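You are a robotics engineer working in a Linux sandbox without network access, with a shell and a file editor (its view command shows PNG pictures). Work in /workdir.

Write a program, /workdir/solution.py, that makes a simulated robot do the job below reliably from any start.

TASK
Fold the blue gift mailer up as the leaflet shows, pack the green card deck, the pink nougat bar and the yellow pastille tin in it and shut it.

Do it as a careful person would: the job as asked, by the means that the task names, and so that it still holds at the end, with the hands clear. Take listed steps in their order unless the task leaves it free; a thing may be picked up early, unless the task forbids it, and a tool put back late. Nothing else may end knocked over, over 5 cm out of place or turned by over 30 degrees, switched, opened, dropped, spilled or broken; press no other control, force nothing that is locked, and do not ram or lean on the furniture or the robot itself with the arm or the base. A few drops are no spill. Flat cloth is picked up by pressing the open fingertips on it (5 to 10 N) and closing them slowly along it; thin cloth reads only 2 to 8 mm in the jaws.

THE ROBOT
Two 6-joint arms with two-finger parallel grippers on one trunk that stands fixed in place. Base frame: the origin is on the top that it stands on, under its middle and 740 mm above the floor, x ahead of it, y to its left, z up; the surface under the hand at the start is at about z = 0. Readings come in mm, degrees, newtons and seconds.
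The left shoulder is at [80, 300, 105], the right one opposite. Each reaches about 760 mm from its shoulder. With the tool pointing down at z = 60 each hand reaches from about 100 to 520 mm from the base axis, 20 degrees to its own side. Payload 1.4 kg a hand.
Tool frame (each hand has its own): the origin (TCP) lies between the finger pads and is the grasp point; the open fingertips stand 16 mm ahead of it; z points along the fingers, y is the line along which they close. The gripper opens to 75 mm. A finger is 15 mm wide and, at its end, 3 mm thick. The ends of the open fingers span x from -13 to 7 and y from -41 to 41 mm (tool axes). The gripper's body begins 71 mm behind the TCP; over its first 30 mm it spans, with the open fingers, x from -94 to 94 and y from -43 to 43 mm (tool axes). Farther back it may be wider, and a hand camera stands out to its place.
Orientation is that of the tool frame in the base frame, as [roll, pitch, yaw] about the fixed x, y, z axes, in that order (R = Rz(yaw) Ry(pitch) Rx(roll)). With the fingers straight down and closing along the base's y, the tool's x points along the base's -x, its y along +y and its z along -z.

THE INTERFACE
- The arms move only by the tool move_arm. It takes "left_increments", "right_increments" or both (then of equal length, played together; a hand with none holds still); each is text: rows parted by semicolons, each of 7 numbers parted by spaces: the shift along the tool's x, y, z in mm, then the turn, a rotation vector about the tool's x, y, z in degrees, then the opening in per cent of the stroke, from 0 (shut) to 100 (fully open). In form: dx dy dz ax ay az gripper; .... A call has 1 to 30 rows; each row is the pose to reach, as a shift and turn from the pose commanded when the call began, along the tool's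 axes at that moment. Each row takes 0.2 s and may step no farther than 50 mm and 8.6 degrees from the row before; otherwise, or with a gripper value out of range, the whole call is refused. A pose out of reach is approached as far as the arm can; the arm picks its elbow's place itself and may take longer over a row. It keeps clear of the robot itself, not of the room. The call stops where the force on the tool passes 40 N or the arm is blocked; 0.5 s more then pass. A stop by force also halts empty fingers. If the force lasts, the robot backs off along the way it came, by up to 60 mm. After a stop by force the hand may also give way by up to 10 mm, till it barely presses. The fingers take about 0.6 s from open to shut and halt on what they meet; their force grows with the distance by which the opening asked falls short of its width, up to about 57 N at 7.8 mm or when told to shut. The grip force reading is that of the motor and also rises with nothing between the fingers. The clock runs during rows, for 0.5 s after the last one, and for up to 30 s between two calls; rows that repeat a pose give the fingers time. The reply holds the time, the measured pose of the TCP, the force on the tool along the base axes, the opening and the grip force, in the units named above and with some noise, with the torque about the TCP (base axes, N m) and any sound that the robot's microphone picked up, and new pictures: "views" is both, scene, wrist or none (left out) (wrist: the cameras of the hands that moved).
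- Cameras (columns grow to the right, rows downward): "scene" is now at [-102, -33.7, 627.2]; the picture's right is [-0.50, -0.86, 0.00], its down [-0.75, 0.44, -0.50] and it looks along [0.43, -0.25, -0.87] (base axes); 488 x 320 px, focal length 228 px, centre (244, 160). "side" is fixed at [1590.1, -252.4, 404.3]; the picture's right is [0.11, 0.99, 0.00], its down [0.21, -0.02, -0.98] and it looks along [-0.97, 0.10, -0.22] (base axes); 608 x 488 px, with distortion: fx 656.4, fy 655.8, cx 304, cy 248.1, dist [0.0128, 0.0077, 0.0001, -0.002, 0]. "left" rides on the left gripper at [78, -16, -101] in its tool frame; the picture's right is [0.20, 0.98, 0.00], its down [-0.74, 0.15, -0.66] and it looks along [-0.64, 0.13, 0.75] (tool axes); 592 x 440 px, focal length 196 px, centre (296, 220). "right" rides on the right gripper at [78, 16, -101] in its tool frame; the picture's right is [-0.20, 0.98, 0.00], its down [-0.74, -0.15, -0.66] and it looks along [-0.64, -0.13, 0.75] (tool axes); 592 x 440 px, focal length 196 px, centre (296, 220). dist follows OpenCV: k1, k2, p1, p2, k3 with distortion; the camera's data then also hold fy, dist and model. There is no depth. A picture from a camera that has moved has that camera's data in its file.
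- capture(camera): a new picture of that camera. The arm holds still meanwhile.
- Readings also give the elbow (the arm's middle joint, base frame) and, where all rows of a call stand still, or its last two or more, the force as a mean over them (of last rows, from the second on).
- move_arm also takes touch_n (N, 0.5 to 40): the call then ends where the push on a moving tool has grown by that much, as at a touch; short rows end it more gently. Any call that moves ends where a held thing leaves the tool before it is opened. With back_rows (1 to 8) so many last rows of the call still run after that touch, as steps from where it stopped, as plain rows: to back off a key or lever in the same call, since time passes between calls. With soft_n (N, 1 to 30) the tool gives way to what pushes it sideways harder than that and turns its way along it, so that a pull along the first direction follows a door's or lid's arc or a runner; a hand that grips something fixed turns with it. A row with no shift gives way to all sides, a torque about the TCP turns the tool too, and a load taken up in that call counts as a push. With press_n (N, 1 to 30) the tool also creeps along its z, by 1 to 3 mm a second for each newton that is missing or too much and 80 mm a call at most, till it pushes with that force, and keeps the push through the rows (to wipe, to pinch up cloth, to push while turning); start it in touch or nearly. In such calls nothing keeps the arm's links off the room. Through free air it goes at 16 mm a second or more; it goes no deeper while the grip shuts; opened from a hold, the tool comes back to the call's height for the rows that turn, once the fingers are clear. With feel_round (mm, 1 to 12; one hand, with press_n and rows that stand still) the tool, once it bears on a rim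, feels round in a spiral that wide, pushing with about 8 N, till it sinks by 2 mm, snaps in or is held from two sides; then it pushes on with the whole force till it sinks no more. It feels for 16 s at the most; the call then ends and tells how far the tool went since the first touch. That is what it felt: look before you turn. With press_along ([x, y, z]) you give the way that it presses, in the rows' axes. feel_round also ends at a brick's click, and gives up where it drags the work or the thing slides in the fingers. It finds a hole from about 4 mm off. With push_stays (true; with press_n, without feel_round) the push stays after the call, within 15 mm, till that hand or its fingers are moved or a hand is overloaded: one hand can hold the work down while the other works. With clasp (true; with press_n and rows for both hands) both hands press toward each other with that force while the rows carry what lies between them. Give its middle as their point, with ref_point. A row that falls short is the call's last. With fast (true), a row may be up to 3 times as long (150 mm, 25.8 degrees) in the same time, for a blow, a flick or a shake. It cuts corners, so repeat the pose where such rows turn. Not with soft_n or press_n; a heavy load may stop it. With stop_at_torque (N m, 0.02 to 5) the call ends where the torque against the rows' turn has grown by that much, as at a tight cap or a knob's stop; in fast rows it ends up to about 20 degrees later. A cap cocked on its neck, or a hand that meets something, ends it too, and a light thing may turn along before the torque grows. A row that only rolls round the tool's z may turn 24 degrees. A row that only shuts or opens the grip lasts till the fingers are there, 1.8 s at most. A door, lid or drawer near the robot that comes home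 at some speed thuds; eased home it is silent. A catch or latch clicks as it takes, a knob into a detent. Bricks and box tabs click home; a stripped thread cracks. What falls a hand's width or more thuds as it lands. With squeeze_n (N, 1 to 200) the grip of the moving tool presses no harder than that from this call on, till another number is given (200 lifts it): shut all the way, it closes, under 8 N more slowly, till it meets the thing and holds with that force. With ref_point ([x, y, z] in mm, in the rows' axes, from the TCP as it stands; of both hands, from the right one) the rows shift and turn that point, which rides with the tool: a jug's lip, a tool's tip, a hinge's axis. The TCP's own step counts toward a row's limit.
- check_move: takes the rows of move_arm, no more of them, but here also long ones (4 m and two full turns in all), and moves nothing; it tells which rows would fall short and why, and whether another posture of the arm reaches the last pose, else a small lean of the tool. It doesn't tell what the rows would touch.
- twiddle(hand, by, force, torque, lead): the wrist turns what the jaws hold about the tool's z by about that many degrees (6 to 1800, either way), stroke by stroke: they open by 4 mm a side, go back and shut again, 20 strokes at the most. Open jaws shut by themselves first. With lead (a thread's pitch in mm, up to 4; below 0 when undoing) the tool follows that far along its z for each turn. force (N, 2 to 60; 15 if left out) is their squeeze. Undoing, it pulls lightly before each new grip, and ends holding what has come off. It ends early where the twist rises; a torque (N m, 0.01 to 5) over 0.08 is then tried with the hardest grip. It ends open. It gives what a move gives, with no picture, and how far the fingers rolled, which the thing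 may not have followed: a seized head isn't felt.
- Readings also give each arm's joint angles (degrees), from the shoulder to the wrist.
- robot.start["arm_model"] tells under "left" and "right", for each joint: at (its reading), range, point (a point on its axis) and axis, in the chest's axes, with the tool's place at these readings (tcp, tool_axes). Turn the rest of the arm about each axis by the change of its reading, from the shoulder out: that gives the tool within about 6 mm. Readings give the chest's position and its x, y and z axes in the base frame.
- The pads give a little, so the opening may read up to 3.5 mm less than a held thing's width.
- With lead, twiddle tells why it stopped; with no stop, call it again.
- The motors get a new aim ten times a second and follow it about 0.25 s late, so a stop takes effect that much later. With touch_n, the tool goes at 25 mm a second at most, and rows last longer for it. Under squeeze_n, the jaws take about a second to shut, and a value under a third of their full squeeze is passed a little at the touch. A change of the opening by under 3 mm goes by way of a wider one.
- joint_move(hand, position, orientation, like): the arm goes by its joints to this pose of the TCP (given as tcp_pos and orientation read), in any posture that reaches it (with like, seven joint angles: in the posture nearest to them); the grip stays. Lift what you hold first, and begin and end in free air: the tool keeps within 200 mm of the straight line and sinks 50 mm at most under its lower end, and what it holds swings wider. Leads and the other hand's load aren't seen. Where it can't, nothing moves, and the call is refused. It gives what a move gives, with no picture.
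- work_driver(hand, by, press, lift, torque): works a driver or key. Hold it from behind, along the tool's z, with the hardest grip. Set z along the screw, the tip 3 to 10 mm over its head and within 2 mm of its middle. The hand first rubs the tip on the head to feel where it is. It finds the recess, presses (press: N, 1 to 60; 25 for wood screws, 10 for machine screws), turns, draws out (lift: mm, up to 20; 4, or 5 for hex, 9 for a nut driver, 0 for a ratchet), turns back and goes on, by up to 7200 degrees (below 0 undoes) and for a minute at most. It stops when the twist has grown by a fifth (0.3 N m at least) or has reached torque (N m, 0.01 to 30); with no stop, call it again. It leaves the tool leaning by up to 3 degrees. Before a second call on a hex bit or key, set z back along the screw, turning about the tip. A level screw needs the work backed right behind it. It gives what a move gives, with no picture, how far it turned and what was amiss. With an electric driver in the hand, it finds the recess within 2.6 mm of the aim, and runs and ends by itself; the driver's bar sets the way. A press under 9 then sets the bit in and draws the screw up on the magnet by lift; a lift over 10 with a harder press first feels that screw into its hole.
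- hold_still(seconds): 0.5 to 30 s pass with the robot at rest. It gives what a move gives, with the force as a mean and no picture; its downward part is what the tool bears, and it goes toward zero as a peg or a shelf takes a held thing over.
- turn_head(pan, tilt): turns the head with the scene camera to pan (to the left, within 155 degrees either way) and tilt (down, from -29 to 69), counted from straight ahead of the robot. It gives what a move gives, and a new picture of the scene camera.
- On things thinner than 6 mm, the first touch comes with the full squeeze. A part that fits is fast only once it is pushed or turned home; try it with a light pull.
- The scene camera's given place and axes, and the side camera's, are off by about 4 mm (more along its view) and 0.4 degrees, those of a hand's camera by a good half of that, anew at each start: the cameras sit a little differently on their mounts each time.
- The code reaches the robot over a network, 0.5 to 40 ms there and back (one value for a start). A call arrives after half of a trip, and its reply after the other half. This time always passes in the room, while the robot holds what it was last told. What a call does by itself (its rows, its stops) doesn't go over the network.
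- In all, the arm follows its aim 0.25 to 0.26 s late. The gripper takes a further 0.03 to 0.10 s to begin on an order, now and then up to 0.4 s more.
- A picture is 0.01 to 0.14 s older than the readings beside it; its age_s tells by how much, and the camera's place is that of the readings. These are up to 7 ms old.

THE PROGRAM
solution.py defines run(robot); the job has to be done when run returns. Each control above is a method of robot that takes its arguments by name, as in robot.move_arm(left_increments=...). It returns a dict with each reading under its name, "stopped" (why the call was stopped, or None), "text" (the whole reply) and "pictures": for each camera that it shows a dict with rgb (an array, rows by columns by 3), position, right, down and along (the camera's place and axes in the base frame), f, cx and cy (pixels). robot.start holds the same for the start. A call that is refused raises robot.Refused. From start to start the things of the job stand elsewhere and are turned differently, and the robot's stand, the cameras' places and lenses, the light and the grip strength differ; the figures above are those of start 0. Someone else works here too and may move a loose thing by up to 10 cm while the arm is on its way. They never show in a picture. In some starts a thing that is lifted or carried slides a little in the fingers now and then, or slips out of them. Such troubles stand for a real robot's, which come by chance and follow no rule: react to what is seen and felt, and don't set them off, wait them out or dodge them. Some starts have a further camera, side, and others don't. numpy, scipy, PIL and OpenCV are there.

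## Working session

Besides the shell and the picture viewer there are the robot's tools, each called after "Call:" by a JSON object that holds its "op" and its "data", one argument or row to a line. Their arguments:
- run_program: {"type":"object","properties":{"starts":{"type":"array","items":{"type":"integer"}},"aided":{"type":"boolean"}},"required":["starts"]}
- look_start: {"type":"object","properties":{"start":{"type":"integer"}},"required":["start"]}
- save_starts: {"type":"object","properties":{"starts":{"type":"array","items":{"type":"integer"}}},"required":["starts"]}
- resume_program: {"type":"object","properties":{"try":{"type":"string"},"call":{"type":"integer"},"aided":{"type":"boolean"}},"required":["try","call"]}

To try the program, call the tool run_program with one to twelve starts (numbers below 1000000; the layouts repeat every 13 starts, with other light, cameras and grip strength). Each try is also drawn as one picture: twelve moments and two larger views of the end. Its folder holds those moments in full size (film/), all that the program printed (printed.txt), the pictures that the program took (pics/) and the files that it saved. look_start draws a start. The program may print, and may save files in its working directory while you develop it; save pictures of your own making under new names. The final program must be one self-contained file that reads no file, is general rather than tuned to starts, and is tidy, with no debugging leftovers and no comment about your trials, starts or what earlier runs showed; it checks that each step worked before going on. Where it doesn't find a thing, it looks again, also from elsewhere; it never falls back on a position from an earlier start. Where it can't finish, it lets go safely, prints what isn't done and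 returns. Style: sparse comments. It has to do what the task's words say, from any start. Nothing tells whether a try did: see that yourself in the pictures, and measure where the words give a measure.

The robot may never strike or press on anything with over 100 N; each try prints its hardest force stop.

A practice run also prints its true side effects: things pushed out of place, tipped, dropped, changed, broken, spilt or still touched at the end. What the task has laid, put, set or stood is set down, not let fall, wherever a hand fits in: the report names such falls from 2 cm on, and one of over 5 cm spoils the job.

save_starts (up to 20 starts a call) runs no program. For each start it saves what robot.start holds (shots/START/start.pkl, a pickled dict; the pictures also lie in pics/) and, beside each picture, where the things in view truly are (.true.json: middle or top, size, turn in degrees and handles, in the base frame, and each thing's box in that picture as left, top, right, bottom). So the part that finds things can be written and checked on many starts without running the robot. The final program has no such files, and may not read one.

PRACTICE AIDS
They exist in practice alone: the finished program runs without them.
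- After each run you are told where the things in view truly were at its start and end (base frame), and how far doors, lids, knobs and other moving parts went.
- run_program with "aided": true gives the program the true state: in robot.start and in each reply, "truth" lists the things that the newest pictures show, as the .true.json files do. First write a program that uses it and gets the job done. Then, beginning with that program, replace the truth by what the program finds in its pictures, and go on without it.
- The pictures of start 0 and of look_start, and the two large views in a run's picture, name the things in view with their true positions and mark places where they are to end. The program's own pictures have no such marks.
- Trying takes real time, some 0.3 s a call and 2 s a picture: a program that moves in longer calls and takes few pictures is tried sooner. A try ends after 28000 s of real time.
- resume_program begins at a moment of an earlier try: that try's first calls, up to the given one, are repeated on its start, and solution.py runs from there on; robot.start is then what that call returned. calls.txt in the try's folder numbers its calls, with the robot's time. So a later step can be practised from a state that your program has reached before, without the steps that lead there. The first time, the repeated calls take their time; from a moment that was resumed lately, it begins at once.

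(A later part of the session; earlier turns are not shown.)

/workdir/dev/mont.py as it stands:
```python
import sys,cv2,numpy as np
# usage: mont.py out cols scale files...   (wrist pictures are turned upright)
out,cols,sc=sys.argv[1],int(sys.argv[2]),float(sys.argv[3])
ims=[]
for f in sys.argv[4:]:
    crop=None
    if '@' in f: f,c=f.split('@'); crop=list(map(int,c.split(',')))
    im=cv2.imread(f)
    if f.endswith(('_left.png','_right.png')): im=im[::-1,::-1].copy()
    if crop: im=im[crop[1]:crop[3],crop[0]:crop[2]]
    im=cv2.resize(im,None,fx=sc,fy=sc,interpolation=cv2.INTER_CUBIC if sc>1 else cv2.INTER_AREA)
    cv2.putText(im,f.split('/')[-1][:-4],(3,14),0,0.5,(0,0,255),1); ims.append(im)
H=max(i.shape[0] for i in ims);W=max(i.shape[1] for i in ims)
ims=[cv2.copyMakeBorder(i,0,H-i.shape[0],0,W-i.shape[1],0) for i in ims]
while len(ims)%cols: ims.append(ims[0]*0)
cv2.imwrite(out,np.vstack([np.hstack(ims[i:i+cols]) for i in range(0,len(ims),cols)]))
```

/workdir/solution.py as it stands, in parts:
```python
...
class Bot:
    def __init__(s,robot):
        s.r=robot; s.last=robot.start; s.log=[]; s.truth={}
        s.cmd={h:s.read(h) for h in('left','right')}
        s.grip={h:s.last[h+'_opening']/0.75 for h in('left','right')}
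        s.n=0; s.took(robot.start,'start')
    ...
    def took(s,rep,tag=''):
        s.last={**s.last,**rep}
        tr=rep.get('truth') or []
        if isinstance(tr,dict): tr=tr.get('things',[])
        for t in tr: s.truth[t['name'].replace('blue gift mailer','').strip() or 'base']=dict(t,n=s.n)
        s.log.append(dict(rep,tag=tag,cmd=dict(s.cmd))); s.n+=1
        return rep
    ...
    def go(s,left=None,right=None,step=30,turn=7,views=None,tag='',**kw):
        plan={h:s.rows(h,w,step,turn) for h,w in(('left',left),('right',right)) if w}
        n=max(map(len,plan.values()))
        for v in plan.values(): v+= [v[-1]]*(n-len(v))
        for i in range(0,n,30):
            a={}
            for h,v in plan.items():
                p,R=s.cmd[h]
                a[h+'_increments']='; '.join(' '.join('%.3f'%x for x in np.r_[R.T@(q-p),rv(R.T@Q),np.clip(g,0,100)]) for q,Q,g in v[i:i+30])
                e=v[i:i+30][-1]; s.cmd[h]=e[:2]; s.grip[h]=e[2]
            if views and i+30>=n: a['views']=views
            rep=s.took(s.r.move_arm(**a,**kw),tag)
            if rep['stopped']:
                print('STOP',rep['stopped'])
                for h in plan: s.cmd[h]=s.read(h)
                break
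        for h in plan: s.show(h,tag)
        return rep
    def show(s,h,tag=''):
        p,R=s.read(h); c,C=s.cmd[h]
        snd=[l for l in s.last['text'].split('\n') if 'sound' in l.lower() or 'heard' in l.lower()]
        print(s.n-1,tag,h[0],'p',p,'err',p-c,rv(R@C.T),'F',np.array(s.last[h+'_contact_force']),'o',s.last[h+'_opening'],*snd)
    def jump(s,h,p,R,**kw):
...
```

View /workdir/tmp/a.png

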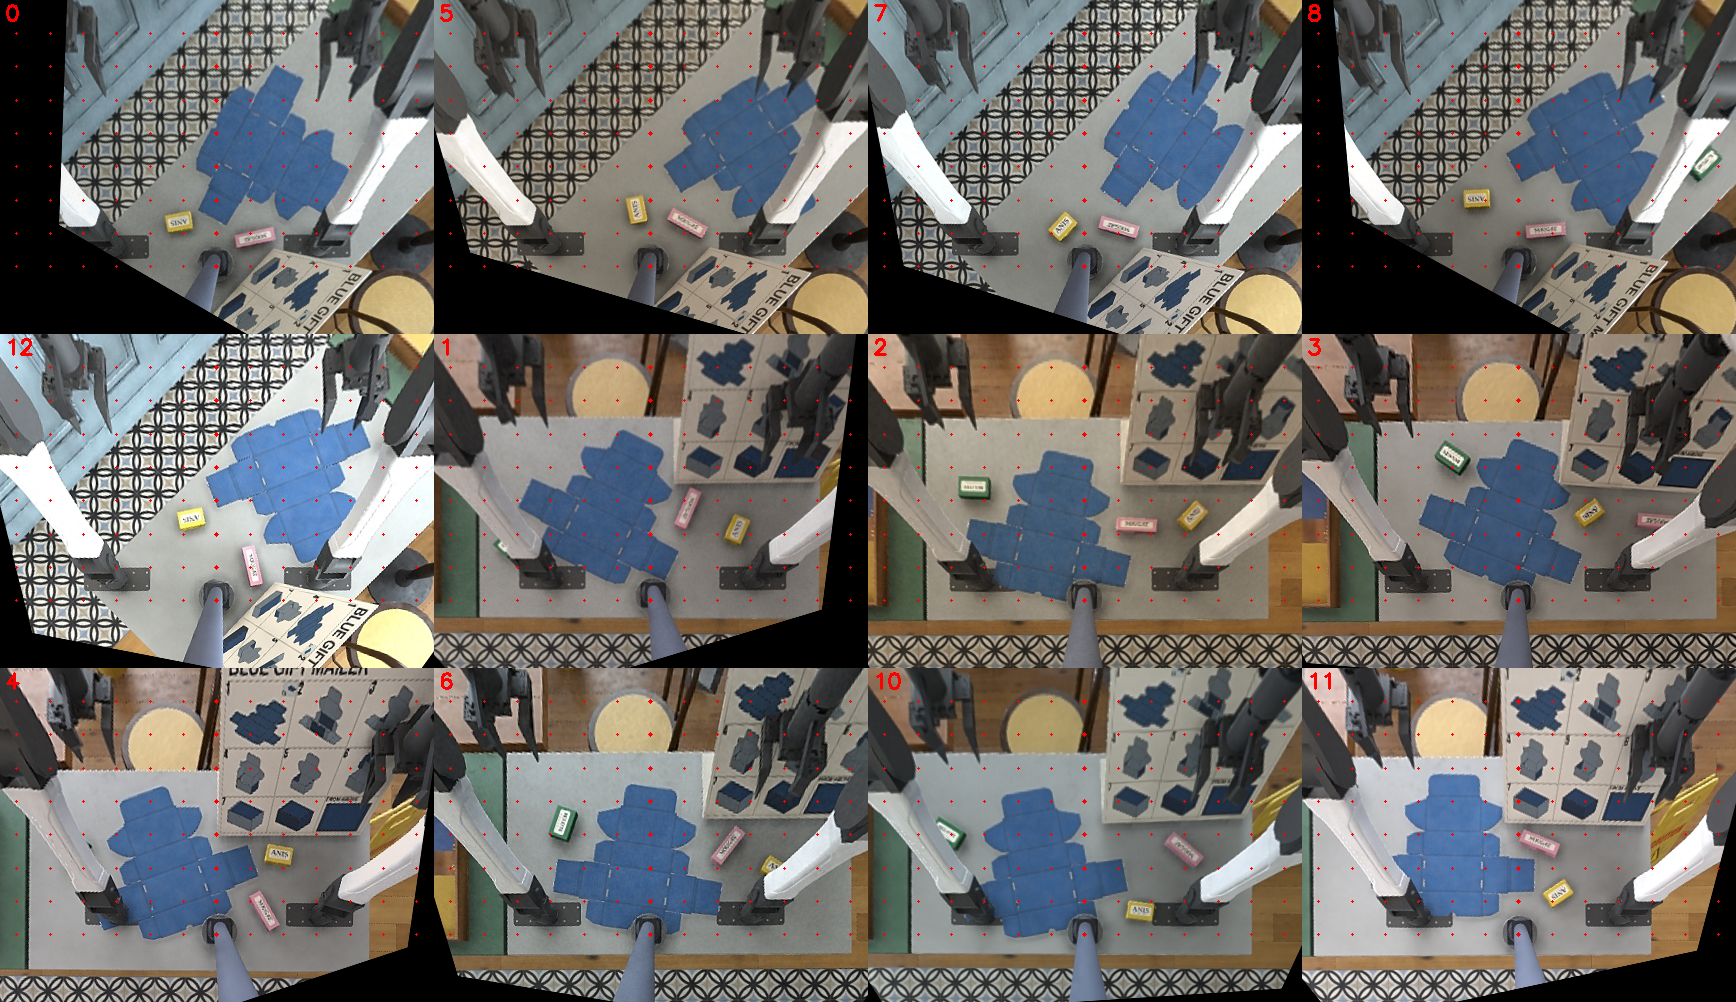

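```bash
cd /workdir && cat > dev/kin.py <<'E'
import numpy as np, cv2, pickle
from scipy.spatial.transform import Rotation as Rot
np.set_printoptions(precision=1, suppress=True, linewidth=200)
def unit(v):
    v=np.asarray(v,float); return v/np.linalg.norm(v)
def rot(axis,deg): return cv2.Rodrigues(unit(axis)*np.radians(deg))[0]
def rx(d): c,s=np.cos(np.radians(d)),np.sin(np.radians(d)); return np.array([[1,0,0],[0,c,-s],[0,s,c]])
def ry(d): c,s=np.cos(np.radians(d)),np.sin(np.radians(d)); return np.array([[c,0,s],[0,1,0],[-s,0,c]])
def rz(d): c,s=np.cos(np.radians(d)),np.sin(np.radians(d)); return np.array([[c,-s,0],[s,c,0],[0,0,1]])
def frame(z,y):
    z=unit(z); y=np.asarray(y,float); y=unit(y-z*(y@z)); return np.column_stack([np.cross(y,z),y,z])
DOWN=frame([0,0,-1],[0,1,0])
def rpy(R): return Rot.from_matrix(R).as_euler('xyz',degrees=True)
def rv(R): return Rot.from_matrix(R).as_rotvec(degrees=True)
def vr(v): return cv2.Rodrigues(np.radians(np.asarray(v,float)))[0]
SIDE={'left':1,'right':-1}
LO=np.array([-148,-88,2,-88,2,-118.]); HI=np.array([173,118,175,88,178,118.])
UP,FORE,KNEE,WR,TOOL=264.0,252.24,13.76,74.0,np.array([44,0,166.3])
def fk(h,q,full=False):
    s=-SIDE[h]; p=np.array([60,-300*s,105.1]); R=rz(s*q[0]); P=[p]; A=[R[:,2]*s]
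    p=p+R@[20,0,0]; P.append(p); A.append(R[:,1]); R=R@ry(q[1])
    p=p+R@[0,0,UP]; P.append(p); A.append(R[:,1]); R=R@ry(q[2])
    p=p+R@[-60,0,245]; P.append(p); A.append(R[:,1]); R=R@ry(q[3])
    p=p+R@[0,0,WR]; P.append(p); A.append(R[:,0]*s); R=R@rx(s*(q[4]-90))
    P.append(p); A.append(R[:,2]*s); R=R@rz(s*q[5])
    p=p+R@TOOL
    return (p,R,np.array(P),np.array(A)) if full else (p,R)
def ik(h,p,R):
    s=-SIDE[h]; w=p-R@TOOL-[60,-300*s,105.1]; a=np.degrees(np.arctan2(w[1],w[0])); B=rz(a)
    w=B.T@w; Q=B.T@R; t=np.degrees(np.arctan2(Q[0,2],Q[2,2]))%360
    Q=ry(t).T@Q; q5=np.degrees(np.arctan2(-Q[1,2],Q[2,2])); Q=rx(q5).T@Q; q6=np.degrees(np.arctan2(Q[1,0],Q[0,0]))
    v=w-[20,0,0]-ry(t)@[0,0,WR]; d=np.hypot(v[0],v[2])
    c=(d*d-UP*UP-FORE*FORE)/(2*UP*FORE); e=np.arccos(np.clip(c,-1,1))
    q2=np.degrees(np.arctan2(v[0],v[2])-np.arctan2(FORE*np.sin(e),UP+FORE*np.cos(e))); q3=np.degrees(e)+KNEE
    q=np.array([s*a,q2,q3,t-q2-q3,90+s*q5,s*q6])
    return q,min((q-LO).min(),(HI-q).min(),(UP+FORE-6-d)/2)
def joints(rep,h): return np.delete(np.array(rep[h+'_joint angles'],float),2)
def reading(rep,h): return np.array(rep[h+'_tcp_pos'],float),Rot.from_euler('xyz',rep[h+'_orientation'],degrees=True).as_matrix()
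E
cd dev && python3 - <<'E'
from kin import *
np.set_printoptions(precision=2)
L=pickle.load(open('/workdir/runs/002_start3/log.pkl','rb'))
for i,h in [(k,'right') for k in range(1,6)]+[(k,'left') for k in range(8,15)]:
    q=joints(L[i],h); p,R=reading(L[i],h); P,Q=fk(h,q)
    print(h,P-p,rv(Q@R.T),ik(h,p,R)[0]-q)
    for c in L[i]['pictures'].values():
        if i in(2,8,9): print('   cam',R.T@(c['position']-p),(R.T@np.column_stack([c['right'],c['down'],c['along']])).T.ravel().round(4).tolist(),c['f'])
E
```

```text
right [0.01 0.19 0.16] [-0.  0. -0.] [-0.04 -0.01  0.04 -0.04  0.   -0.04]
right [-0.25 -0.19 -0.2 ] [ 0.02  0.04 -0.04] [ 0.05  0.04 -0.04 -0.03  0.02 -0.02]
   cam [  78.94   16.47 -100.26] [-0.2024, 0.9793, -0.0008, -0.7385, -0.1532, -0.6565, -0.643, -0.1322, 0.7543] 195.9
right [ 0.11 -0.37  0.54] [-0.11 -0.09 -0.01] [ 0.04  0.03  0.05  0.03 -0.02  0.06]
right [ 0.03 -0.04 -0.01] [-0.01  0.03  0.02] [ 0.03 -0.02  0.02 -0.02  0.04  0.03]
right [-0.11 -0.08  0.38] [ 0.02 -0.08 -0.07] [ 0.05  0.09  0.01 -0.02  0.03 -0.05]
left [ 0.38 -0.23 -0.01] [-0.04  0.    0.02] [ 0.01 -0.1   0.16 -0.04  0.04 -0.01]
   cam [ 77.05 -15.58 -99.29] [0.2041, 0.979, 0.0003, -0.7392, 0.1543, -0.6556, -0.6419, 0.1336, 0.7552] 195.9
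left [ 0.15  0.23 -0.03] [0.04 0.01 0.09] [ 0.04 -0.04  0.04 -0.02 -0.03 -0.05]
   cam [ 76.95 -15.82 -99.28] [0.2045, 0.9788, -0.0002, -0.739, 0.1543, -0.6558, -0.6419, 0.1342, 0.755] 195.9
left [0.31 0.25 0.24] [ 0.02 -0.03  0.05] [ 0.05 -0.    0.06 -0.05 -0.03 -0.  ]
left [ 0.12 -0.16 -0.04] [-0.01  0.09 -0.09] [-0.07 -0.12  0.05 -0.02  0.    0.02]
left [-0.04 -0.05 -0.12] [ 0.01  0.08 -0.01] [-0.02 -0.08  0.01 -0.   -0.   -0.01]
left [-0.13  0.23 -0.11] [ 0.01  0.09 -0.01] [ 0.07 -0.06 -0.01 -0.01 -0.    0.08]
left [ 0.16 -0.02  0.06] [ 0.05  0.01 -0.02] [-0.05  0.03 -0.02  0.03 -0.03 -0.03]
```

```bash
cd /workdir && cat > dev/bot.py <<'E'
import sys
_out=open('out.txt','w')
def say(*a): print(*a,file=_out,flush=True)
class Short(Exception): pass
class Bot:
    def __init__(s,robot):
        s.r=robot; s.last=robot.start; s.log=[]; s.truth={}
        s.cmd={h:s.read(h) for h in SIDE}
        s.grip={h:s.last[h+'_opening']/0.75 for h in SIDE}
        s.n=0; s.took(robot.start,'start')
    def read(s,h): return reading(s.last,h)
    def took(s,rep,tag=''):
        s.last={**s.last,**rep}
        for t in rep.get('truth') or []: s.truth[t['name'].replace('blue gift mailer','').strip() or 'base']=dict(t,n=s.n)
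        s.log.append(dict(s.last,tag=tag,cmd=dict(s.cmd),own=list(rep),pictures=rep.get('pictures',{}))); s.n+=1
        return rep
    def rows(s,h,way,step,turn):
        p,R=s.cmd[h]; g=s.grip[h]; out=[]
        for w in way:
            q=p if w[0] is None else np.asarray(w[0],float); Q=R if len(w)<2 or w[1] is None else w[1]
            g=w[2] if len(w)>2 else g
            d=rv(R.T@Q); n=int(max(1,np.ceil(np.linalg.norm(q-p)/step),np.ceil(np.linalg.norm(d)/turn)))
            for i in range(1,n+1): out.append((p+(q-p)*i/n,R@vr(d*i/n),g))
            p,R=q,Q
        for p,R,g in out:
            q,m=ik(h,p,R)
            if m<1: raise Short(f'{h} {p} {q} {m}')
        return out
    def go(s,left=None,right=None,step=30,turn=7,views=None,tag='',**kw):
        plan={h:s.rows(h,w,step,turn) for h,w in(('left',left),('right',right)) if w}
        n=max(map(len,plan.values()))
        for v in plan.values(): v+= [v[-1]]*(n-len(v))
        for i in range(0,n,30):
            a={}
            for h,v in plan.items():
                p,R=s.cmd[h]
                a[h+'_increments']='; '.join(' '.join('%.3f'%x for x in np.r_[R.T@(q-p),rv(R.T@Q),np.clip(g,0,100)]) for q,Q,g in v[i:i+30])
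                e=v[i:i+30][-1]; s.cmd[h]=e[:2]; s.grip[h]=e[2]
            if views and i+30>=n: a['views']=views
            rep=s.took(s.r.move_arm(**a,**kw),tag)
            odd={k:v for k,v in rep.items() if k not in s.r.start and 'allow a turn' not in k and 'mean' not in k}
            if odd: say('   NOTE',odd)
            if rep['stopped'] or any('out of reach' in k for k in odd):
                say('STOP',rep['stopped'])
                for h in plan: s.cmd[h]=s.read(h)
                break
        for h in plan: s.show(h,tag)
        return rep
    def swing(s,h,p,R,g=None,**kw):
        a=ik(h,*s.cmd[h])[0]; b=ik(h,np.asarray(p,float),R)[0]; n=int(np.ceil(abs(b-a).max()/5))+1
        return s.go(**{h:[(*fk(h,a+(b-a)*i/n),s.grip[h] if g is None else g) for i in range(1,n+1)]},step=45,turn=8.4,**kw)
    def show(s,h,tag=''):
        p,R=s.read(h); c,C=s.cmd[h]
        say(s.n-1,tag,h[0],'p',p,'err',p-c,rv(R@C.T),'F',np.array(s.last[h+'_contact_force']),'o',s.last[h+'_opening'])
    def jump(s,h,p,R,**kw):
        s.cmd[h]=(np.asarray(p,float),R)
        rep=s.took(s.r.joint_move(hand=h,position=list(map(float,p)),orientation=list(map(float,rpy(R))),**kw),'jump'); s.show(h,'jump'); return rep
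    def snap(s,c,tag=''): return s.took(s.r.capture(camera=c),tag)
    def angles(s,cam=None):
        if cam: s.snap(cam)
        b=s.truth.get('base',{})
        say('   T',b.get('centre'),b.get('yaw'),b.get('tilt'),{''.join(w[0] for w in k.split()):t['now'] for k,t in s.truth.items() if 'now' in t and t['n']==s.n-1 and abs(t['now'])>0.4})
    def save(s): pickle.dump(s.log,open('log.pkl','wb'))
E
cat > dev/e2.py <<'E'
def run(robot):
    b=Bot(robot); rng=np.random.default_rng(0)
    park={'left':([300,400,150],DOWN),'right':([230,-400,130],DOWN)}
    try:
        for h in SIDE: b.jump(h,*park[h])
        for h in SIDE:
            k=0
            while k<14:
                p=np.array([rng.uniform(170,300),rng.uniform(-20,170),rng.uniform(45,120)])
                az=np.degrees(np.arctan2(p[1]-300*SIDE[h],p[0]-60))
                R=rz(az)@ry(rng.uniform(-35,25))@rx(rng.uniform(-25,25))@DOWN@rz(rng.uniform(-70,70))
                q,m=ik(h,p,R)
                if m<4: continue
                c=p+R@[78,0,-101]; d=R@unit([-.3,0,.95]); g=c-d*c[2]/d[2]
                if np.hypot(g[0]-240,g[1]-30)>90: continue
                b.swing(h,p,R,g=[100,0,50][k%3],views='wrist',tag='cal'); k+=1
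            b.swing(h,*park[h])
        Rl=frame([0,-.9,-.45],[1,0,0])
        b.swing('left',[220,60,130],Rl,g=100)
        for yaw,g in((0,0),(90,0),(180,0),(90,100),(0,100)):
            R=rz(yaw)@DOWN
            b.swing('right',np.array([220,-80,40])+R@[30,0,0],R,g=g); b.snap('left','hand')
        b.snap('side')
    finally: b.save()
E
cat dev/kin.py dev/bot.py dev/e2.py > solution.py
```

```text
(no output)
```

Call:
{"op": "run_program", "data": {
  "starts": [3],
  "aided": true
}}

```text
start 3: the program crashed; ended at 111 s after 37 calls; force stops 0; side effects: none; picture: runs/003_start3/film.png
truly, at the start (base frame, mm): blue gift mailer middle [184.0, 52.0, 2.0], turned -112.0 degrees; green card deck middle [422.0, 190.0, 8.0], turned 55.0 degrees; blue gift mailer inside top [188.0, 50.0, 3.0], turned -112.0 degrees; pink nougat bar middle [229.0, -412.0, 8.0], turned 85.0 degrees; yellow pastille tin middle [254.0, -214.0, 8.0], turned 125.0 degrees; mailer leaflet middle [428.0, -342.0, 133.0], turned -94.0 degrees; blue gift mailer left inner wall middle [262.0, 246.0, 2.0], turned to 0.0 degrees (shut 90.0, open 0.0); blue gift mailer left wall top middle [248.0, 209.0, 2.0], turned to 0.0 degrees (shut 90.0, open 0.0); blue gift mailer right lid wing middle [309.0, -116.0, 2.0], turned to 0.0 degrees (shut 90.0, open 0.0); blue gift mailer left back ear middle [309.0, 124.0, 2.0], turned to 0.0 degrees (shut 90.0, open 0.0); blue gift mailer left outer wall middle [233.0, 172.0, 2.0], turned to -0.0 degrees (shut 90.0, open 0.0); blue gift mailer left lid wing middle [391.0, 86.0, 2.0], turned to 0.0 degrees (shut 90.0, open 0.0); blue gift mailer right back ear middle [224.0, -87.0, 2.0], turned to 0.0 degrees (shut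 90.0, open 0.0); blue gift mailer right inner wall middle [106.0, -142.0, 2.0], turned to 0.0 degrees (shut 90.0, open 0.0); blue gift mailer right wall top middle [121.0, -106.0, 2.0], turned to 0.0 degrees (shut 90.0, open 0.0); blue gift mailer left front ear middle [144.0, 191.0, 2.0], turned to -0.0 degrees (shut 90.0, open 0.0)
truly, at the end (base frame, mm): blue gift mailer middle [184.0, 52.0, 2.0], turned -112.0 degrees; green card deck middle [479.0, 156.0, 8.0], turned 47.0 degrees; blue gift mailer inside top [188.0, 50.0, 3.0], turned -112.0 degrees; pink nougat bar middle [229.0, -412.0, 8.0], turned 85.0 degrees; yellow pastille tin middle [254.0, -214.0, 8.0], turned 125.0 degrees; blue gift mailer right back ear middle [224.0, -87.0, 2.0], turned to 0.0 degrees (shut 90.0, open 0.0); blue gift mailer right outer wall middle [136.0, -69.0, 2.0], turned to -0.0 degrees (shut 90.0, open 0.0); blue gift mailer right wall top middle [121.0, -106.0, 2.0], turned to 0.0 degrees (shut 90.0, open 0.0); blue gift mailer right lid wing middle [309.0, -116.0, 2.0], turned to 0.0 degrees (shut 90.0, open 0.0); blue gift mailer right inner wall middle [106.0, -142.0, 2.0], turned to 0.0 degrees (shut 90.0, open 0.0); blue gift mailer back wall middle [268.0, 18.0, 2.0], turned to -0.0 degrees (shut 90.0, open 0.0); blue gift mailer left back ear middle [309.0, 124.0, 2.0], turned to 0.0 degrees (shut 90.0, open 0.0); blue gift mailer left outer wall middle [233.0, 172.0, 2.0], turned to -0.0 degrees (shut 90.0, open 0.0); blue gift mailer lid middle [351.0, -15.0, 2.0], turned to -0.0 degrees (shut 90.0, open 0.0); blue gift mailer front wall middle [101.0, 85.0, 2.0], turned to -0.0 degrees (shut 90.0, open 0.0); blue gift mailer right front ear middle [59.0, -21.0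, 2.0], turned to -0.0 degrees (shut 90.0, open 0.0)
truly, parts that move: blue gift mailer left inner wall turns from 90 (shut) to 0 (open) degrees: 0 at the start, 0 to 0 on the way, 0 at the end; blue gift mailer left wall top turns from 90 (shut) to 0 (open) degrees: 0 at the start, 0 to 0 on the way, 0 at the end; blue gift mailer right lid wing turns from 90 (shut) to 0 (open) degrees: 0 at the start, 0 to 0 on the way, 0 at the end; blue gift mailer left back ear turns from 90 (shut) to 0 (open) degrees: 0 at the start, 0 to 0 on the way, 0 at the end; blue gift mailer left outer wall turns from 90 (shut) to 0 (open) degrees: -0 at the start, -0 to -0 on the way, -0 at the end; blue gift mailer left lid wing turns from 90 (shut) to 0 (open) degrees: 0 at the start, 0 to 0 on the way, 0 at the end; blue gift mailer right back ear turns from 90 (shut) to 0 (open) degrees: 0 at the start, 0 to 0 on the way, 0 at the end; blue gift mailer right inner wall turns from 90 (shut) to 0 (open) degrees: 0 at the start, 0 to 0 on the way, 0 at the end
Traceback (most recent call last):
  File "solution.py", line 123, in run
    b.swing('right',np.array([220,-80,40])+R@[30,0,0],R,g=g); b.snap('left','hand')
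    ~~~~~~~^^^^^^^^^^^^^^^^^^^^^^^^^^^^^^^^^^^^^^^^^^^^^^^^^
  File "solution.py", line 89, in swing
    return s.go(**{h:[(*fk(h,a+(b-a)*i/n),s.grip[h] if g is None else g) for i in range(1,n+1)]},step=45,turn=8.4,**kw)
           ~~~~^^^^^^^^^^^^^^^^^^^^^^^^^^^^^^^^^^^^^^^^^^^^^^^^^^^^^^^^^^^^^^^^^^^^^^^^^^^^^^^^^^^^^^^^^^^^^^^^^^^^^^^^
  File "solution.py", line 68, in go
    plan={h:s.rows(h,w,step,turn) for h,w in(('left',left),('right',right)) if w}
            ~~~~~~^^^^^^^^^^^^^^^
  File "solution.py", line 65, in rows
    if m<1: raise Short(f'{h} {p} {q} {m}')
            ^^^^^^^^^^^^^^^^^^^^^^^^^^^^^^^
<run_path>.Short: right [250.6 -82.9  40. ] [  56.4    1.9  122.4   55.7   90.  -118.9] -0.8745977379691681
```

```bash
cd /workdir; grep -n 'NOTE\|STOP' runs/003_start3/out.txt | cut -c1-300; tail -4 runs/003_start3/out.txt; python3 dev/mont.py tmp/a.png 2 1.4 $(ls runs/003_start3/pics/*_left.png | tail -2)
```

```text
32  r p [ 230.8 -399.4  129.7] err [ 0.8  0.6 -0.3] [-0.1 -0.2 -0.3] F [ 0.4 -0.4 -0.6] o 0.0
33  l p [221.   61.1 128.4] err [ 1.   1.1 -1.6] [-0.1  0.2  0.2] F [0.7 0.2 0.7] o 75.0
34  r p [188.  -78.3  41. ] err [-2.   1.7  1. ] [0.3 0.3 0.1] F [0.7 0.2 0.3] o 0.0
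36  r p [ 219.6 -110.    40. ] err [-0.4 -0.  -0. ] [ 0.1 -0.  -0.3] F [ 0.5  0.2 -0.1] o 0.0
```

View /workdir/tmp/a.png

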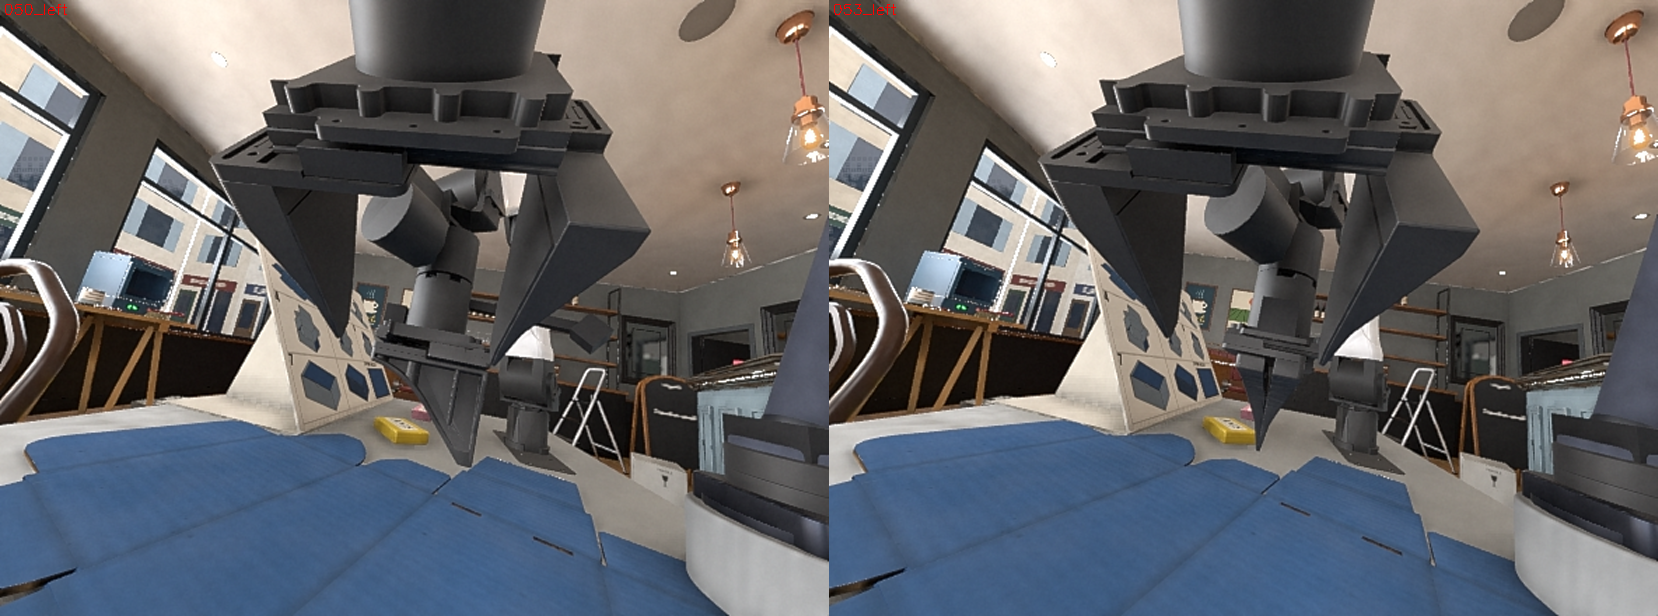

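```bash
cd /workdir/dev && cat > vis0.py <<'E'
from kin import *
from scipy.optimize import least_squares
from scipy.ndimage import map_coordinates
HALF=[(12,-127),(90,-127),(90,-124),(120,-124),(140,-105),(140,-62),(135,-56),(135,-54),(166,-54),(170,-51),(243,-51),(243,51),(170,51),(166,54),(135,54),(135,56),(140,62),(140,105),(120,124),(90,124),(85,130),(110,140),(132,165),(145,200),(135,222),(82,229),(79,232),(79,280),(65,297),(0,297)]
def blueness(rgb):
    f=rgb.astype(np.float32); return (f[...,2]-f[...,0])/(f[...,2]+f[...,0]+20)
def cam_of(c): return np.array(c['position'],float),Rot.from_matrix(np.column_stack([c['right'],c['down'],c['along']])).as_matrix()
def project(c,p,R,P):
    d=(P-p)@R; z=np.maximum(d[...,2],1); return np.stack([c['cx']-.5+c['f']*d[...,0]/z,c['cy']-.5+c['f']*d[...,1]/z],-1)
def samples(half,step=4):
    P=[];N=[]
    for a,b in zip(half[:-1],half[1:]):
        a=np.array(a,float);b=np.array(b,float);L=np.linalg.norm(b-a)
        if L<7: continue
        t=(b-a)/L
        for u in np.linspace(2.5,L-2.5,max(1,int(L/step))):
            for s in(1,-1): P.append(np.r_[(a+t*u)*[s,1],3]); N.append([t[1]*s,-t[0],0])
    return np.array(P),np.array(N)
def fitcam(c,p,R,half,reaches=(30,20,12,8,5,3,3)):
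    P,N=samples(half); f=c['rgb'].astype(np.float32); B=cv2.GaussianBlur(blueness(c['rgb']),(0,0),.7); D=cv2.GaussianBlur(f[...,2]-f[...,0],(0,0),.7); G=f.mean(2)
    p0,R0=p,R
    for r in reaches:
        u=project(c,p,R,P); t=project(c,p,R,P+np.cross([0,0,1],N))-u; n=np.stack([-t[:,1],t[:,0]],1); n/=np.linalg.norm(n,axis=1)[:,None]+1e-9
        n*=np.sign(((project(c,p,R,P+N)-u)*n).sum(1))[:,None]
        s=np.arange(-r-4,r+4.1,.5); xy=u[:,None]+n[:,None]*s[None,:,None]
        get=lambda I:map_coordinates(I,[xy[...,1],xy[...,0]],order=1,cval=np.nan)
        b,d,g=get(B),get(D),get(G)
        sc=(d[:,7:-9]-d[:,9:-7])*(b[:,:-16]>.25)*(b[:,16:]<.12)*(g[:,16:]>90); sc=np.nan_to_num(sc)
        k=sc.argmax(1); i=np.arange(len(k)); ok=(sc[i,k]>8)&(k>0)&(k<sc.shape[1]-1); k=k.clip(1,sc.shape[1]-2)
        off=s[8:-8][k]+.25*(sc[i,k-1]-sc[i,k+1])/(sc[i,k-1]+sc[i,k+1]-2*sc[i,k]-1e-6)
        e=(u+n*off[:,None])[ok]
        res=lambda x:((project(c,p0+x[:3],vr(x[3:])@R0,P[ok])-e)*n[ok]).sum(1)
        o=least_squares(lambda x:np.r_[res(x),x[:3]/30,x[3:]/8],np.r_[p-p0,rv(R@R0.T)]+1e-3,loss='cauchy',f_scale=r/5)
        p,R=p0+o.x[:3],vr(o.x[3:])@R0
    return p,R,ok.sum(),np.median(abs(res(o.x))),(np.where(ok)[0],e,n[ok])
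E
cat > t1.py <<'E'
from vis0 import *
L=pickle.load(open('/workdir/runs/003_start3/log.pkl','rb'))
C=np.array([184,52,0.]);Bm=rz(-112)
X,Y=np.meshgrid(np.arange(0,260,.4),np.arange(310,-140,-.4)); acc=0;W=0
out=[]
for l in L:
    if l['tag']!='cal' or not l['pictures']: continue
    (h,c),=l['pictures'].items(); p0,R0=cam_of(c); p0=Bm.T@(p0-C); R0=Bm.T@R0
    p,R,n,m,ob=fitcam(c,p0,R0,HALF)
    t,T=reading(l,h); t=Bm.T@(t-C); T=Bm.T@T; dR=R@R0.T
    print(h,n,'%.2f'%m,'tcp err',Bm@(p+dR@(t-p0)-t),'rot',Bm@rv(dR),'tool',T.T@rv(dR),joints(l,h))
    out.append((h,l,c,p,R,ob))
    if m>.6 or n<60: continue
    for s in(1,-1):
        P=np.stack([X*s,Y,X*0+3],-1); uv=project(c,p,R,P).astype(np.float32)
        im=cv2.remap(c['rgb'],uv[...,0],uv[...,1],2).astype(float); z=(P-p)@R[:,2]
        w=((uv[...,1]<185)&(uv[...,1]>2)&(uv[...,0]>2)&(uv[...,0]<589))*(150/np.linalg.norm(P-p,axis=2))**8
        acc=acc+im*w[...,None];W=W+w
im=(acc/(W[...,None]+1e-12)).astype(np.uint8)[...,::-1].copy()
for x in range(0,260,10):
    for y in range(-140,310,10): cv2.circle(im,(int(x/.4),int((310-y)/.4)),1+(x%50==0 and y%50==0),(0,0,255),-1)
cv2.imwrite('/workdir/tmp/a.png',cv2.resize(im,None,fx=1.3,fy=1.3))
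E
python3 t1.py
```

```text
left 175 0.35 tcp err [ 7.8  9.6 -2.4] rot [ 4.1 -0.9 -2.2] tool [0.7 2.1 4.2] [ 71.1   0.1 131.7  19.8 114.3 -42.4]
left 203 0.34 tcp err [ 4.8  8.9 -2.7] rot [ 4.1 -1.4 -1.8] tool [-1.2  2.8  3.5] [ 67.4  -8.8 133.4  29.5 102.7 -12.3]
left 133 0.70 tcp err [3.5 6.2 1.6] rot [ 2.5 -1.2 -2.3] tool [-3.  -0.2  1.9] [48.7 27.7 87.7 72.8 92.  24.1]
left 176 0.39 tcp err [ 6.8  6.9 -1. ] rot [ 2.3  0.2 -2.6] tool [-3.  -0.1  1.8] [50.9 32.1 79.3 83.6 79.4 51.4]
left 173 0.41 tcp err [ 8.8  7.5 -1.2] rot [ 3.1 -0.4 -2.7] tool [-0.5  3.4  2.2] [ 58.3  22.3  94.3  63.7  79.9 -25.8]
left 159 0.29 tcp err [ 3.3  5.5 -0.3] rot [ 3.1  0.2 -2. ] tool [-0.   3.   2.2] [ 50.1  15.9  91.6  67.8  91.8 -34.6]
left 197 0.62 tcp err [ 3.3 10.7 -8.1] rot [ 3.7 -1.  -1.8] tool [-2.4 -0.5  3.5] [ 53.7 -42.5 145.   43.9  98.6  64.6]
left 244 0.55 tcp err [ 3.   8.3 -2.3] rot [ 2.  -1.1 -2.8] tool [-2.6  0.2  2.6] [46.1 11.2 96.  73.7 78.  25. ]
left 134 0.59 tcp err [ 3.6  8.6 -1.4] rot [ 3.8 -0.4 -1.5] tool [-1.8  2.8  2.5] [ 53.9  13.9 104.9  43.9  95.1  -4.6]
left 165 0.73 tcp err [-0.4 -3.1 -2.1] rot [ 5.2 -1.5 -1.4] tool [-4.8 -2.1  2.1] [ 49.5  23.3  84.6  73.4 107.2  52.2]
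left 164 0.44 tcp err [4.  3.7 0.1] rot [ 3.5  0.1 -2.1] tool [-3.3 -0.1  2.4] [ 50.8  30.6  81.4  73.2 100.9  46.5]
left 149 0.24 tcp err [ 6.5  3.2 -3.7] rot [ 2.5 -0.6 -2.5] tool [0.3 3.2 1.6] [ 53.   26.3  74.2  81.5  65.7 -45.1]
left 130 0.37 tcp err [ 2.3  7.7 -2.9] rot [ 3.1  1.3 -2.6] tool [-1.9  1.6  3.4] [ 40.4  -3.7 122.   38.   98.3  41.7]
left 225 0.32 tcp err [ 2.8  7.  -3.5] rot [ 3.8 -0.7 -1.3] tool [-0.4  3.1  2.7] [ 54.5 -18.6 125.4  42.8  93.5 -28.4]
right 111 0.43 tcp err [-16.2  12.7  -8. ] rot [ 5.  -0.6 -1.6] tool [-0.3 -4.3  3. ] [ 78.3  46.5  61.9  83.2 108.9  -5.3]
right 143 0.52 tcp err [-20.4   8.   -1.3] rot [ 3.8 -1.8 -1.5] tool [ 3.2 -2.8  1.5] [ 73.3  19.8  85.4  78.   90.2 -41.5]
right 171 0.33 tcp err [-9.1 14.   0.2] rot [ 3.3 -2.  -1.9] tool [-2.2 -3.1  1.8] [55.7 28.1 75.  69.7 89.1 36.4]
right 148 0.46 tcp err [-13.9  10.1   4.1] rot [ 4.4  0.4 -1.3] tool [ 3.1 -2.5  2.4] [ 75.6   7.7 111.1  33.9  98.7 -61.5]
right 223 0.35 tcp err [-11.6  11.2   7.1] rot [ 3.8 -1.4 -0.6] tool [ 0.3 -4.   1.1] [ 60.5   0.3 118.6  30.6  92.5  -8.2]
right 156 0.36 tcp err [-9.7 10.6  8.4] rot [ 3.  -1.4 -0.7] tool [ 1.8 -2.9  0.1] [ 58.5  15.9  96.4  40.5  78.  -32.1]
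right 133 0.28 tcp err [-6.5 15.6 -5.2] rot [ 3.7 -0.9 -1.3] tool [ 0.3 -3.6  1.6] [ 64.4  45.5  58.   82.3  96.4 -19. ]
right 203 0.33 tcp err [-8.2 13.9  6.4] rot [ 3.7 -0.5 -0.1] tool [-0.3 -3.6  0.9] [ 62.8   4.3 103.9  43.8  93.7 -12. ]
right 142 0.32 tcp err [-10.5  10.1   5.4] rot [ 3.4 -1.4 -1.7] tool [ 3.3 -2.4  0.2] [ 58.7  17.3 103.8  37.8  65.9 -52.3]
right 154 0.46 tcp err [-10.3  16.1   4. ] rot [ 3.3 -1.7 -1.8] tool [-2.7 -1.4  2.7] [ 56.1  14.5  98.5  55.7 105.1  62.2]
right 211 0.40 tcp err [-6.2 11.5  5.8] rot [ 3.6 -1.  -0.7] tool [-0.8 -3.6  0.7] [ 58.5   8.3 101.8  45.3  85.3   3.1]
right 163 0.43 tcp err [-6.7 10.5  2.4] rot [ 3.9 -1.1 -0.6] tool [-2.  -3.6  0.2] [62.9 30.3 75.6 61.1 82.1 19.5]
right 170 0.32 tcp err [-8.2 15.4 -3.8] rot [ 3.6 -0.3 -1.1] tool [ 0.3 -3.5  1.5] [ 68.2  39.9  59.1  81.9  97.6 -21.9]
right 157 0.42 tcp err [-8.5 14.2  1.6] rot [ 2.8 -1.5 -1.4] tool [-2.9 -1.7  1.1] [58.5 30.5 74.9 63.4 85.4 61. ]
```

View /workdir/tmp/a.png

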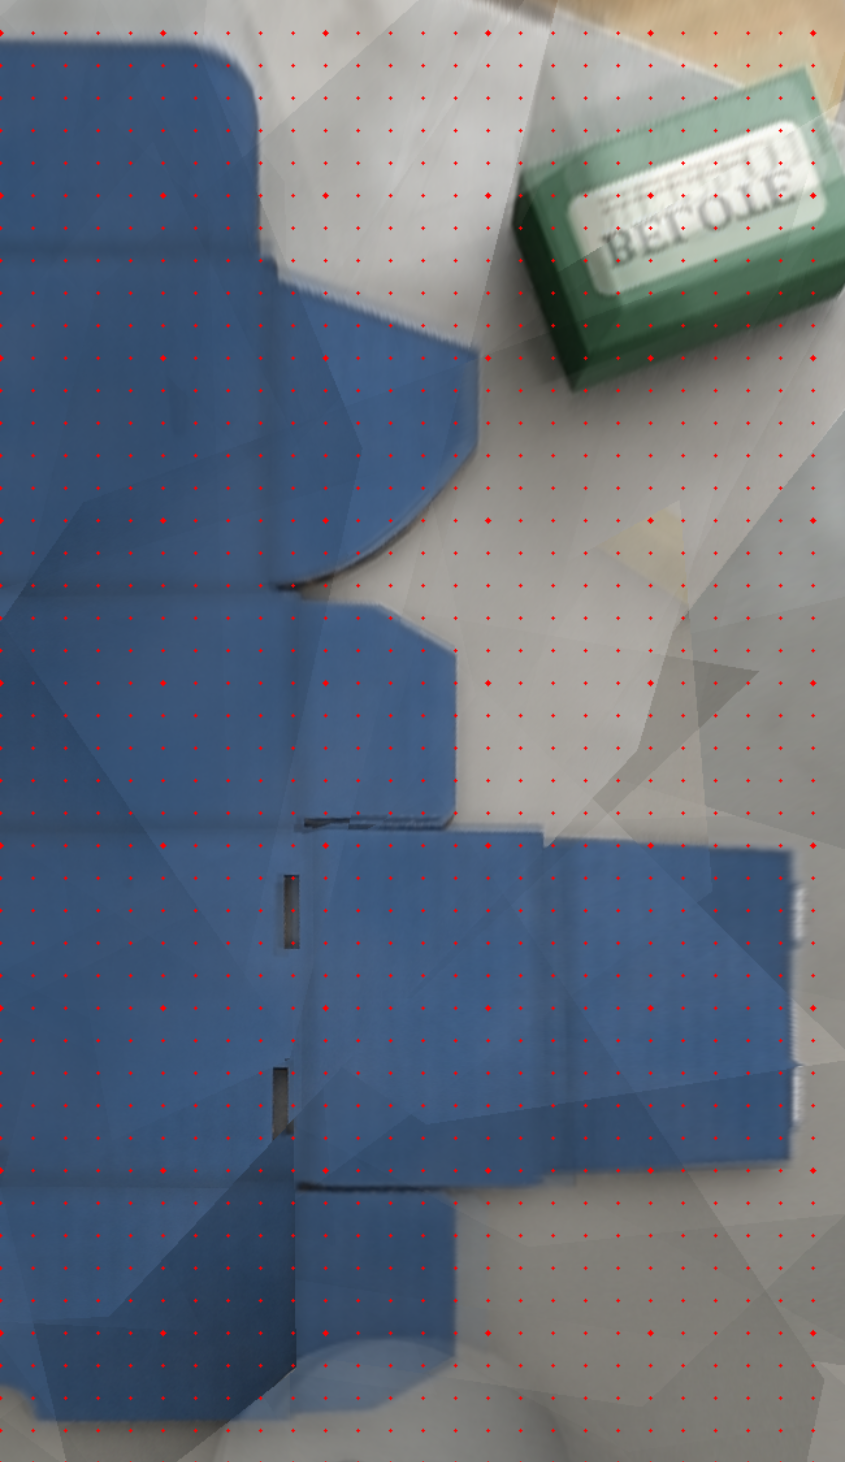

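```bash
cd /workdir/dev && python3 - <<'E'
s=open('vis0.py').read().split('\n')
s[3]="HALF=[(12,-127),(90,-127),(90,-124.5),(117,-124),(140,-108),(140,-61),(135,-56),(141,-54),(166.5,-54),(166.5,-51),(173,-51),(243.5,-48),(243.5,48),(173,51),(166.5,51),(166.5,54),(141,54),(135,56),(140,61),(140,108),(117,124),(90,124.5),(85,129),(95,131),(108,136),(120,144.5),(133,156),(146.5,172),(146.5,202.5),(85,224),(84,230),(79.5,232),(79.5,273),(77.5,283),(72.5,290.5),(65,295.7),(56,297.5),(0,297.5)]"
open('vis0.py','w').write('\n'.join(s))
E
cat > t2.py <<'E'
from vis0 import *
np.set_printoptions(precision=2)
L=pickle.load(open('/workdir/runs/003_start3/log.pkl','rb'))
C=np.array([184,52,0.]);Bm=rz(-112)
P,N=samples(HALF); out=[]
for i,l in enumerate(L):
    if l['tag']!='cal' or not l['pictures']: continue
    (h,c),=l['pictures'].items(); p0,R0=cam_of(c)
    p,R,n,m,ob=fitcam(c,Bm.T@(p0-C),Bm.T@R0,HALF)
    t,T=reading(l,h); p=C+Bm@p;R=Bm@R; dR=R@R0.T; tt=p+dR@(t-p0)
    q=ik(h,t,T)[0]
    print(h,n,'%.2f'%m,'tcp err',tt-t,'dq',ik(h,tt,dR@T)[0]-q,q.round(),(q-ik(h,*l['cmd'][h])[0]))
    out.append(dict(h=h,q=q,c={k:c[k] for k in('f','cx','cy')},p=p,R=R,ob=ob,mp=T.T@(p0-t),mR=T.T@R0,qc=ik(h,*l['cmd'][h])[0]))
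pickle.dump(out,open('/workdir/tmp/cal3.pkl','wb'))
E
python3 t2.py
```

```text
left 202 0.24 tcp err [ 6.08  8.61 -2.17] dq [-0.75  0.85 -0.11  1.46  1.09 -3.76] [ 71.   0. 132.  20. 114. -42.] [-0.12  0.05 -0.01  0.23 -0.16  0.13]
left 215 0.18 tcp err [ 4.87  8.98 -2.84] dq [-0.17  1.15 -0.37  1.7   1.77 -3.08] [ 67.  -9. 133.  29. 103. -12.] [-0.08  0.22 -0.07 -0.04 -0.1  -0.17]
left 157 0.30 tcp err [4.18 7.53 1.25] dq [ 0.03  0.87 -1.16  1.75  2.22 -2.53] [49. 28. 88. 73. 92. 24.] [ 0.16 -0.15  0.17 -0.01  0.38 -0.02]
left 201 0.24 tcp err [ 5.5   7.55 -0.77] dq [-0.26  1.66 -2.22  2.5   2.32 -2.36] [51. 32. 79. 84. 79. 51.] [ 0.05  0.1  -0.24  0.08  0.15 -0.03]
left 204 0.22 tcp err [ 7.14  8.22 -1.46] dq [-0.43  1.54 -1.5   2.49  2.14 -2.55] [ 58.  22.  94.  64.  80. -26.] [-0.01 -0.04 -0.11  0.21 -0.04  0.1 ]
left 211 0.24 tcp err [2.92 5.47 0.54] dq [ 0.16  1.5  -1.6   2.47  1.85 -2.12] [ 50.  16.  92.  68.  92. -35.] [-0.1   0.21 -0.02  0.12 -0.07  0.06]
left 211 0.25 tcp err [ 3.42  9.76 -7.75] dq [-1.19  1.1   0.2   0.65  0.92 -4.29] [ 54. -43. 145.  44.  99.  65.] [-0.15 -0.   -0.06  0.27 -0.31 -0.04]
left 279 0.31 tcp err [ 2.9   7.25 -1.9 ] dq [ 0.15  1.02 -0.98  1.66  2.22 -2.37] [46. 11. 96. 74. 78. 25.] [-0.09  0.05  0.12 -0.26  0.09 -0.17]
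left 173 0.35 tcp err [ 2.57  9.06 -1.3 ] dq [ 0.02  1.01 -0.98  2.39  1.99 -2.4 ] [ 54.  14. 105.  44.  95.  -5.] [-0.03  0.01 -0.02  0.2  -0.11  0.13]
left 176 0.31 tcp err [0.19 7.48 1.1 ] dq [ 0.35  0.46 -0.43  1.4   1.98 -2.76] [ 49.  23.  85.  73. 107.  52.] [-0.04  0.16 -0.24  0.02 -0.16 -0.38]
left 194 0.31 tcp err [3.71 8.25 1.36] dq [-0.26  1.16 -1.57  2.17  1.69 -2.9 ] [ 51.  31.  81.  73. 101.  47.] [ 0.04  0.   -0.17  0.16  0.19  0.05]
left 157 0.20 tcp err [ 4.1   3.28 -3.59] dq [ 0.38  1.81 -1.96  2.1   2.35 -1.62] [ 53.  26.  74.  81.  66. -45.] [ 0.12 -0.22  0.27 -0.38  0.25  0.37]
left 163 0.33 tcp err [-0.34  8.56 -3.54] dq [-0.18  0.87 -0.57  1.57  1.11 -3.55] [ 40.  -4. 122.  38.  98.  42.] [ 0.14  0.03 -0.2   0.39  0.05 -0.14]
left 257 0.21 tcp err [ 2.24  7.39 -3.05] dq [ 0.18  1.09 -0.5   1.86  1.85 -2.5 ] [ 54. -19. 125.  43.  93. -28.] [ 0.14  0.08  0.04 -0.17  0.27  0.38]
right 118 0.13 tcp err [-13.82  17.16  -9.86] dq [ 1.87 -0.03  0.82 -4.26 -0.69  3.41] [ 78.  47.  62.  83. 109.  -5.] [ 0.07  0.   -0.01  0.02 -0.12  0.09]
right 158 0.24 tcp err [-12.53  19.02  -2.21] dq [ 2.38  0.43 -0.66 -3.04 -0.6   3.52] [ 73.  20.  85.  78.  90. -41.] [ 0.18  0.1   0.16 -0.12  0.27  0.36]
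right 211 0.28 tcp err [-8.93 15.08  1.08] dq [ 2.14 -2.02  2.8  -4.41  0.41  3.57] [56. 28. 75. 70. 89. 36.] [-0.05 -0.11  0.17  0.04  0.04 -0.05]
right 148 0.24 tcp err [-12.32  14.64   4.94] dq [ 2.23 -0.09 -0.12 -2.74  0.38  3.09] [ 76.   8. 111.  34.  99. -62.] [-0.22 -0.08  0.26 -0.26 -0.41 -0.01]
right 225 0.26 tcp err [-15.1   14.51   6.69] dq [ 4.11 -2.14  2.05 -3.75  3.01  4.73] [ 60.   0. 119.  31.  93.  -8.] [ 0.12 -0.19  0.17  0.04  0.25 -0.06]
right 171 0.23 tcp err [-9.18 14.73  6.38] dq [ 2.18 -1.31  1.44 -4.    0.89  2.86] [ 59.  16.  96.  41.  78. -32.] [-0.11 -0.01 -0.06 -0.04  0.09  0.13]
right 144 0.17 tcp err [-6.77 15.74 -5.08] dq [ 1.23 -0.91  1.78 -4.38 -0.85  2.45] [ 64.  45.  58.  82.  96. -19.] [ 0.   -0.4   0.56 -0.36 -0.02  0.  ]
right 218 0.20 tcp err [-10.57  16.22   6.05] dq [ 2.66 -0.88  0.65 -3.14  1.06  3.26] [ 63.   4. 104.  44.  94. -12.] [-0.09  0.22 -0.18  0.23 -0.24 -0.1 ]
right 145 0.22 tcp err [-8.25 14.45  5.44] dq [ 2.15 -1.43  1.73 -4.8   0.77  3.2 ] [ 59.  17. 104.  38.  66. -52.] [ 0.1   0.09 -0.21  0.3   0.18  0.21]
right 180 0.32 tcp err [-10.84  16.72   4.33] dq [ 2.92 -1.29  1.04 -2.21  0.69  4.61] [ 56.  15.  98.  56. 105.  62.] [ 0.18  0.01  0.2  -0.55  0.04  0.06]
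right 219 0.24 tcp err [-7.86 15.15  5.38] dq [ 2.35 -1.29  1.24 -3.72  1.19  3.35] [ 59.   8. 102.  45.  85.   3.] [ 0.    0.03  0.17 -0.16  0.19  0.32]
right 169 0.24 tcp err [-6.77 14.26  1.5 ] dq [ 1.53 -1.33  2.05 -4.45  0.28  2.63] [63. 30. 76. 61. 82. 19.] [ 0.05 -0.05  0.14 -0.13  0.16 -0.09]
right 190 0.21 tcp err [-9.07 17.13 -4.1 ] dq [ 1.52 -0.15  0.55 -3.52 -0.64  2.99] [ 68.  40.  59.  82.  98. -22.] [-0.17 -0.42  0.55 -0.39 -0.27 -0.03]
right 166 0.29 tcp err [-8.77 14.41  1.51] dq [ 2.07 -1.71  2.73 -4.51  0.74  3.5 ] [58. 31. 75. 63. 85. 61.] [-0.13  0.07  0.18  0.01  0.08 -0.31]
```

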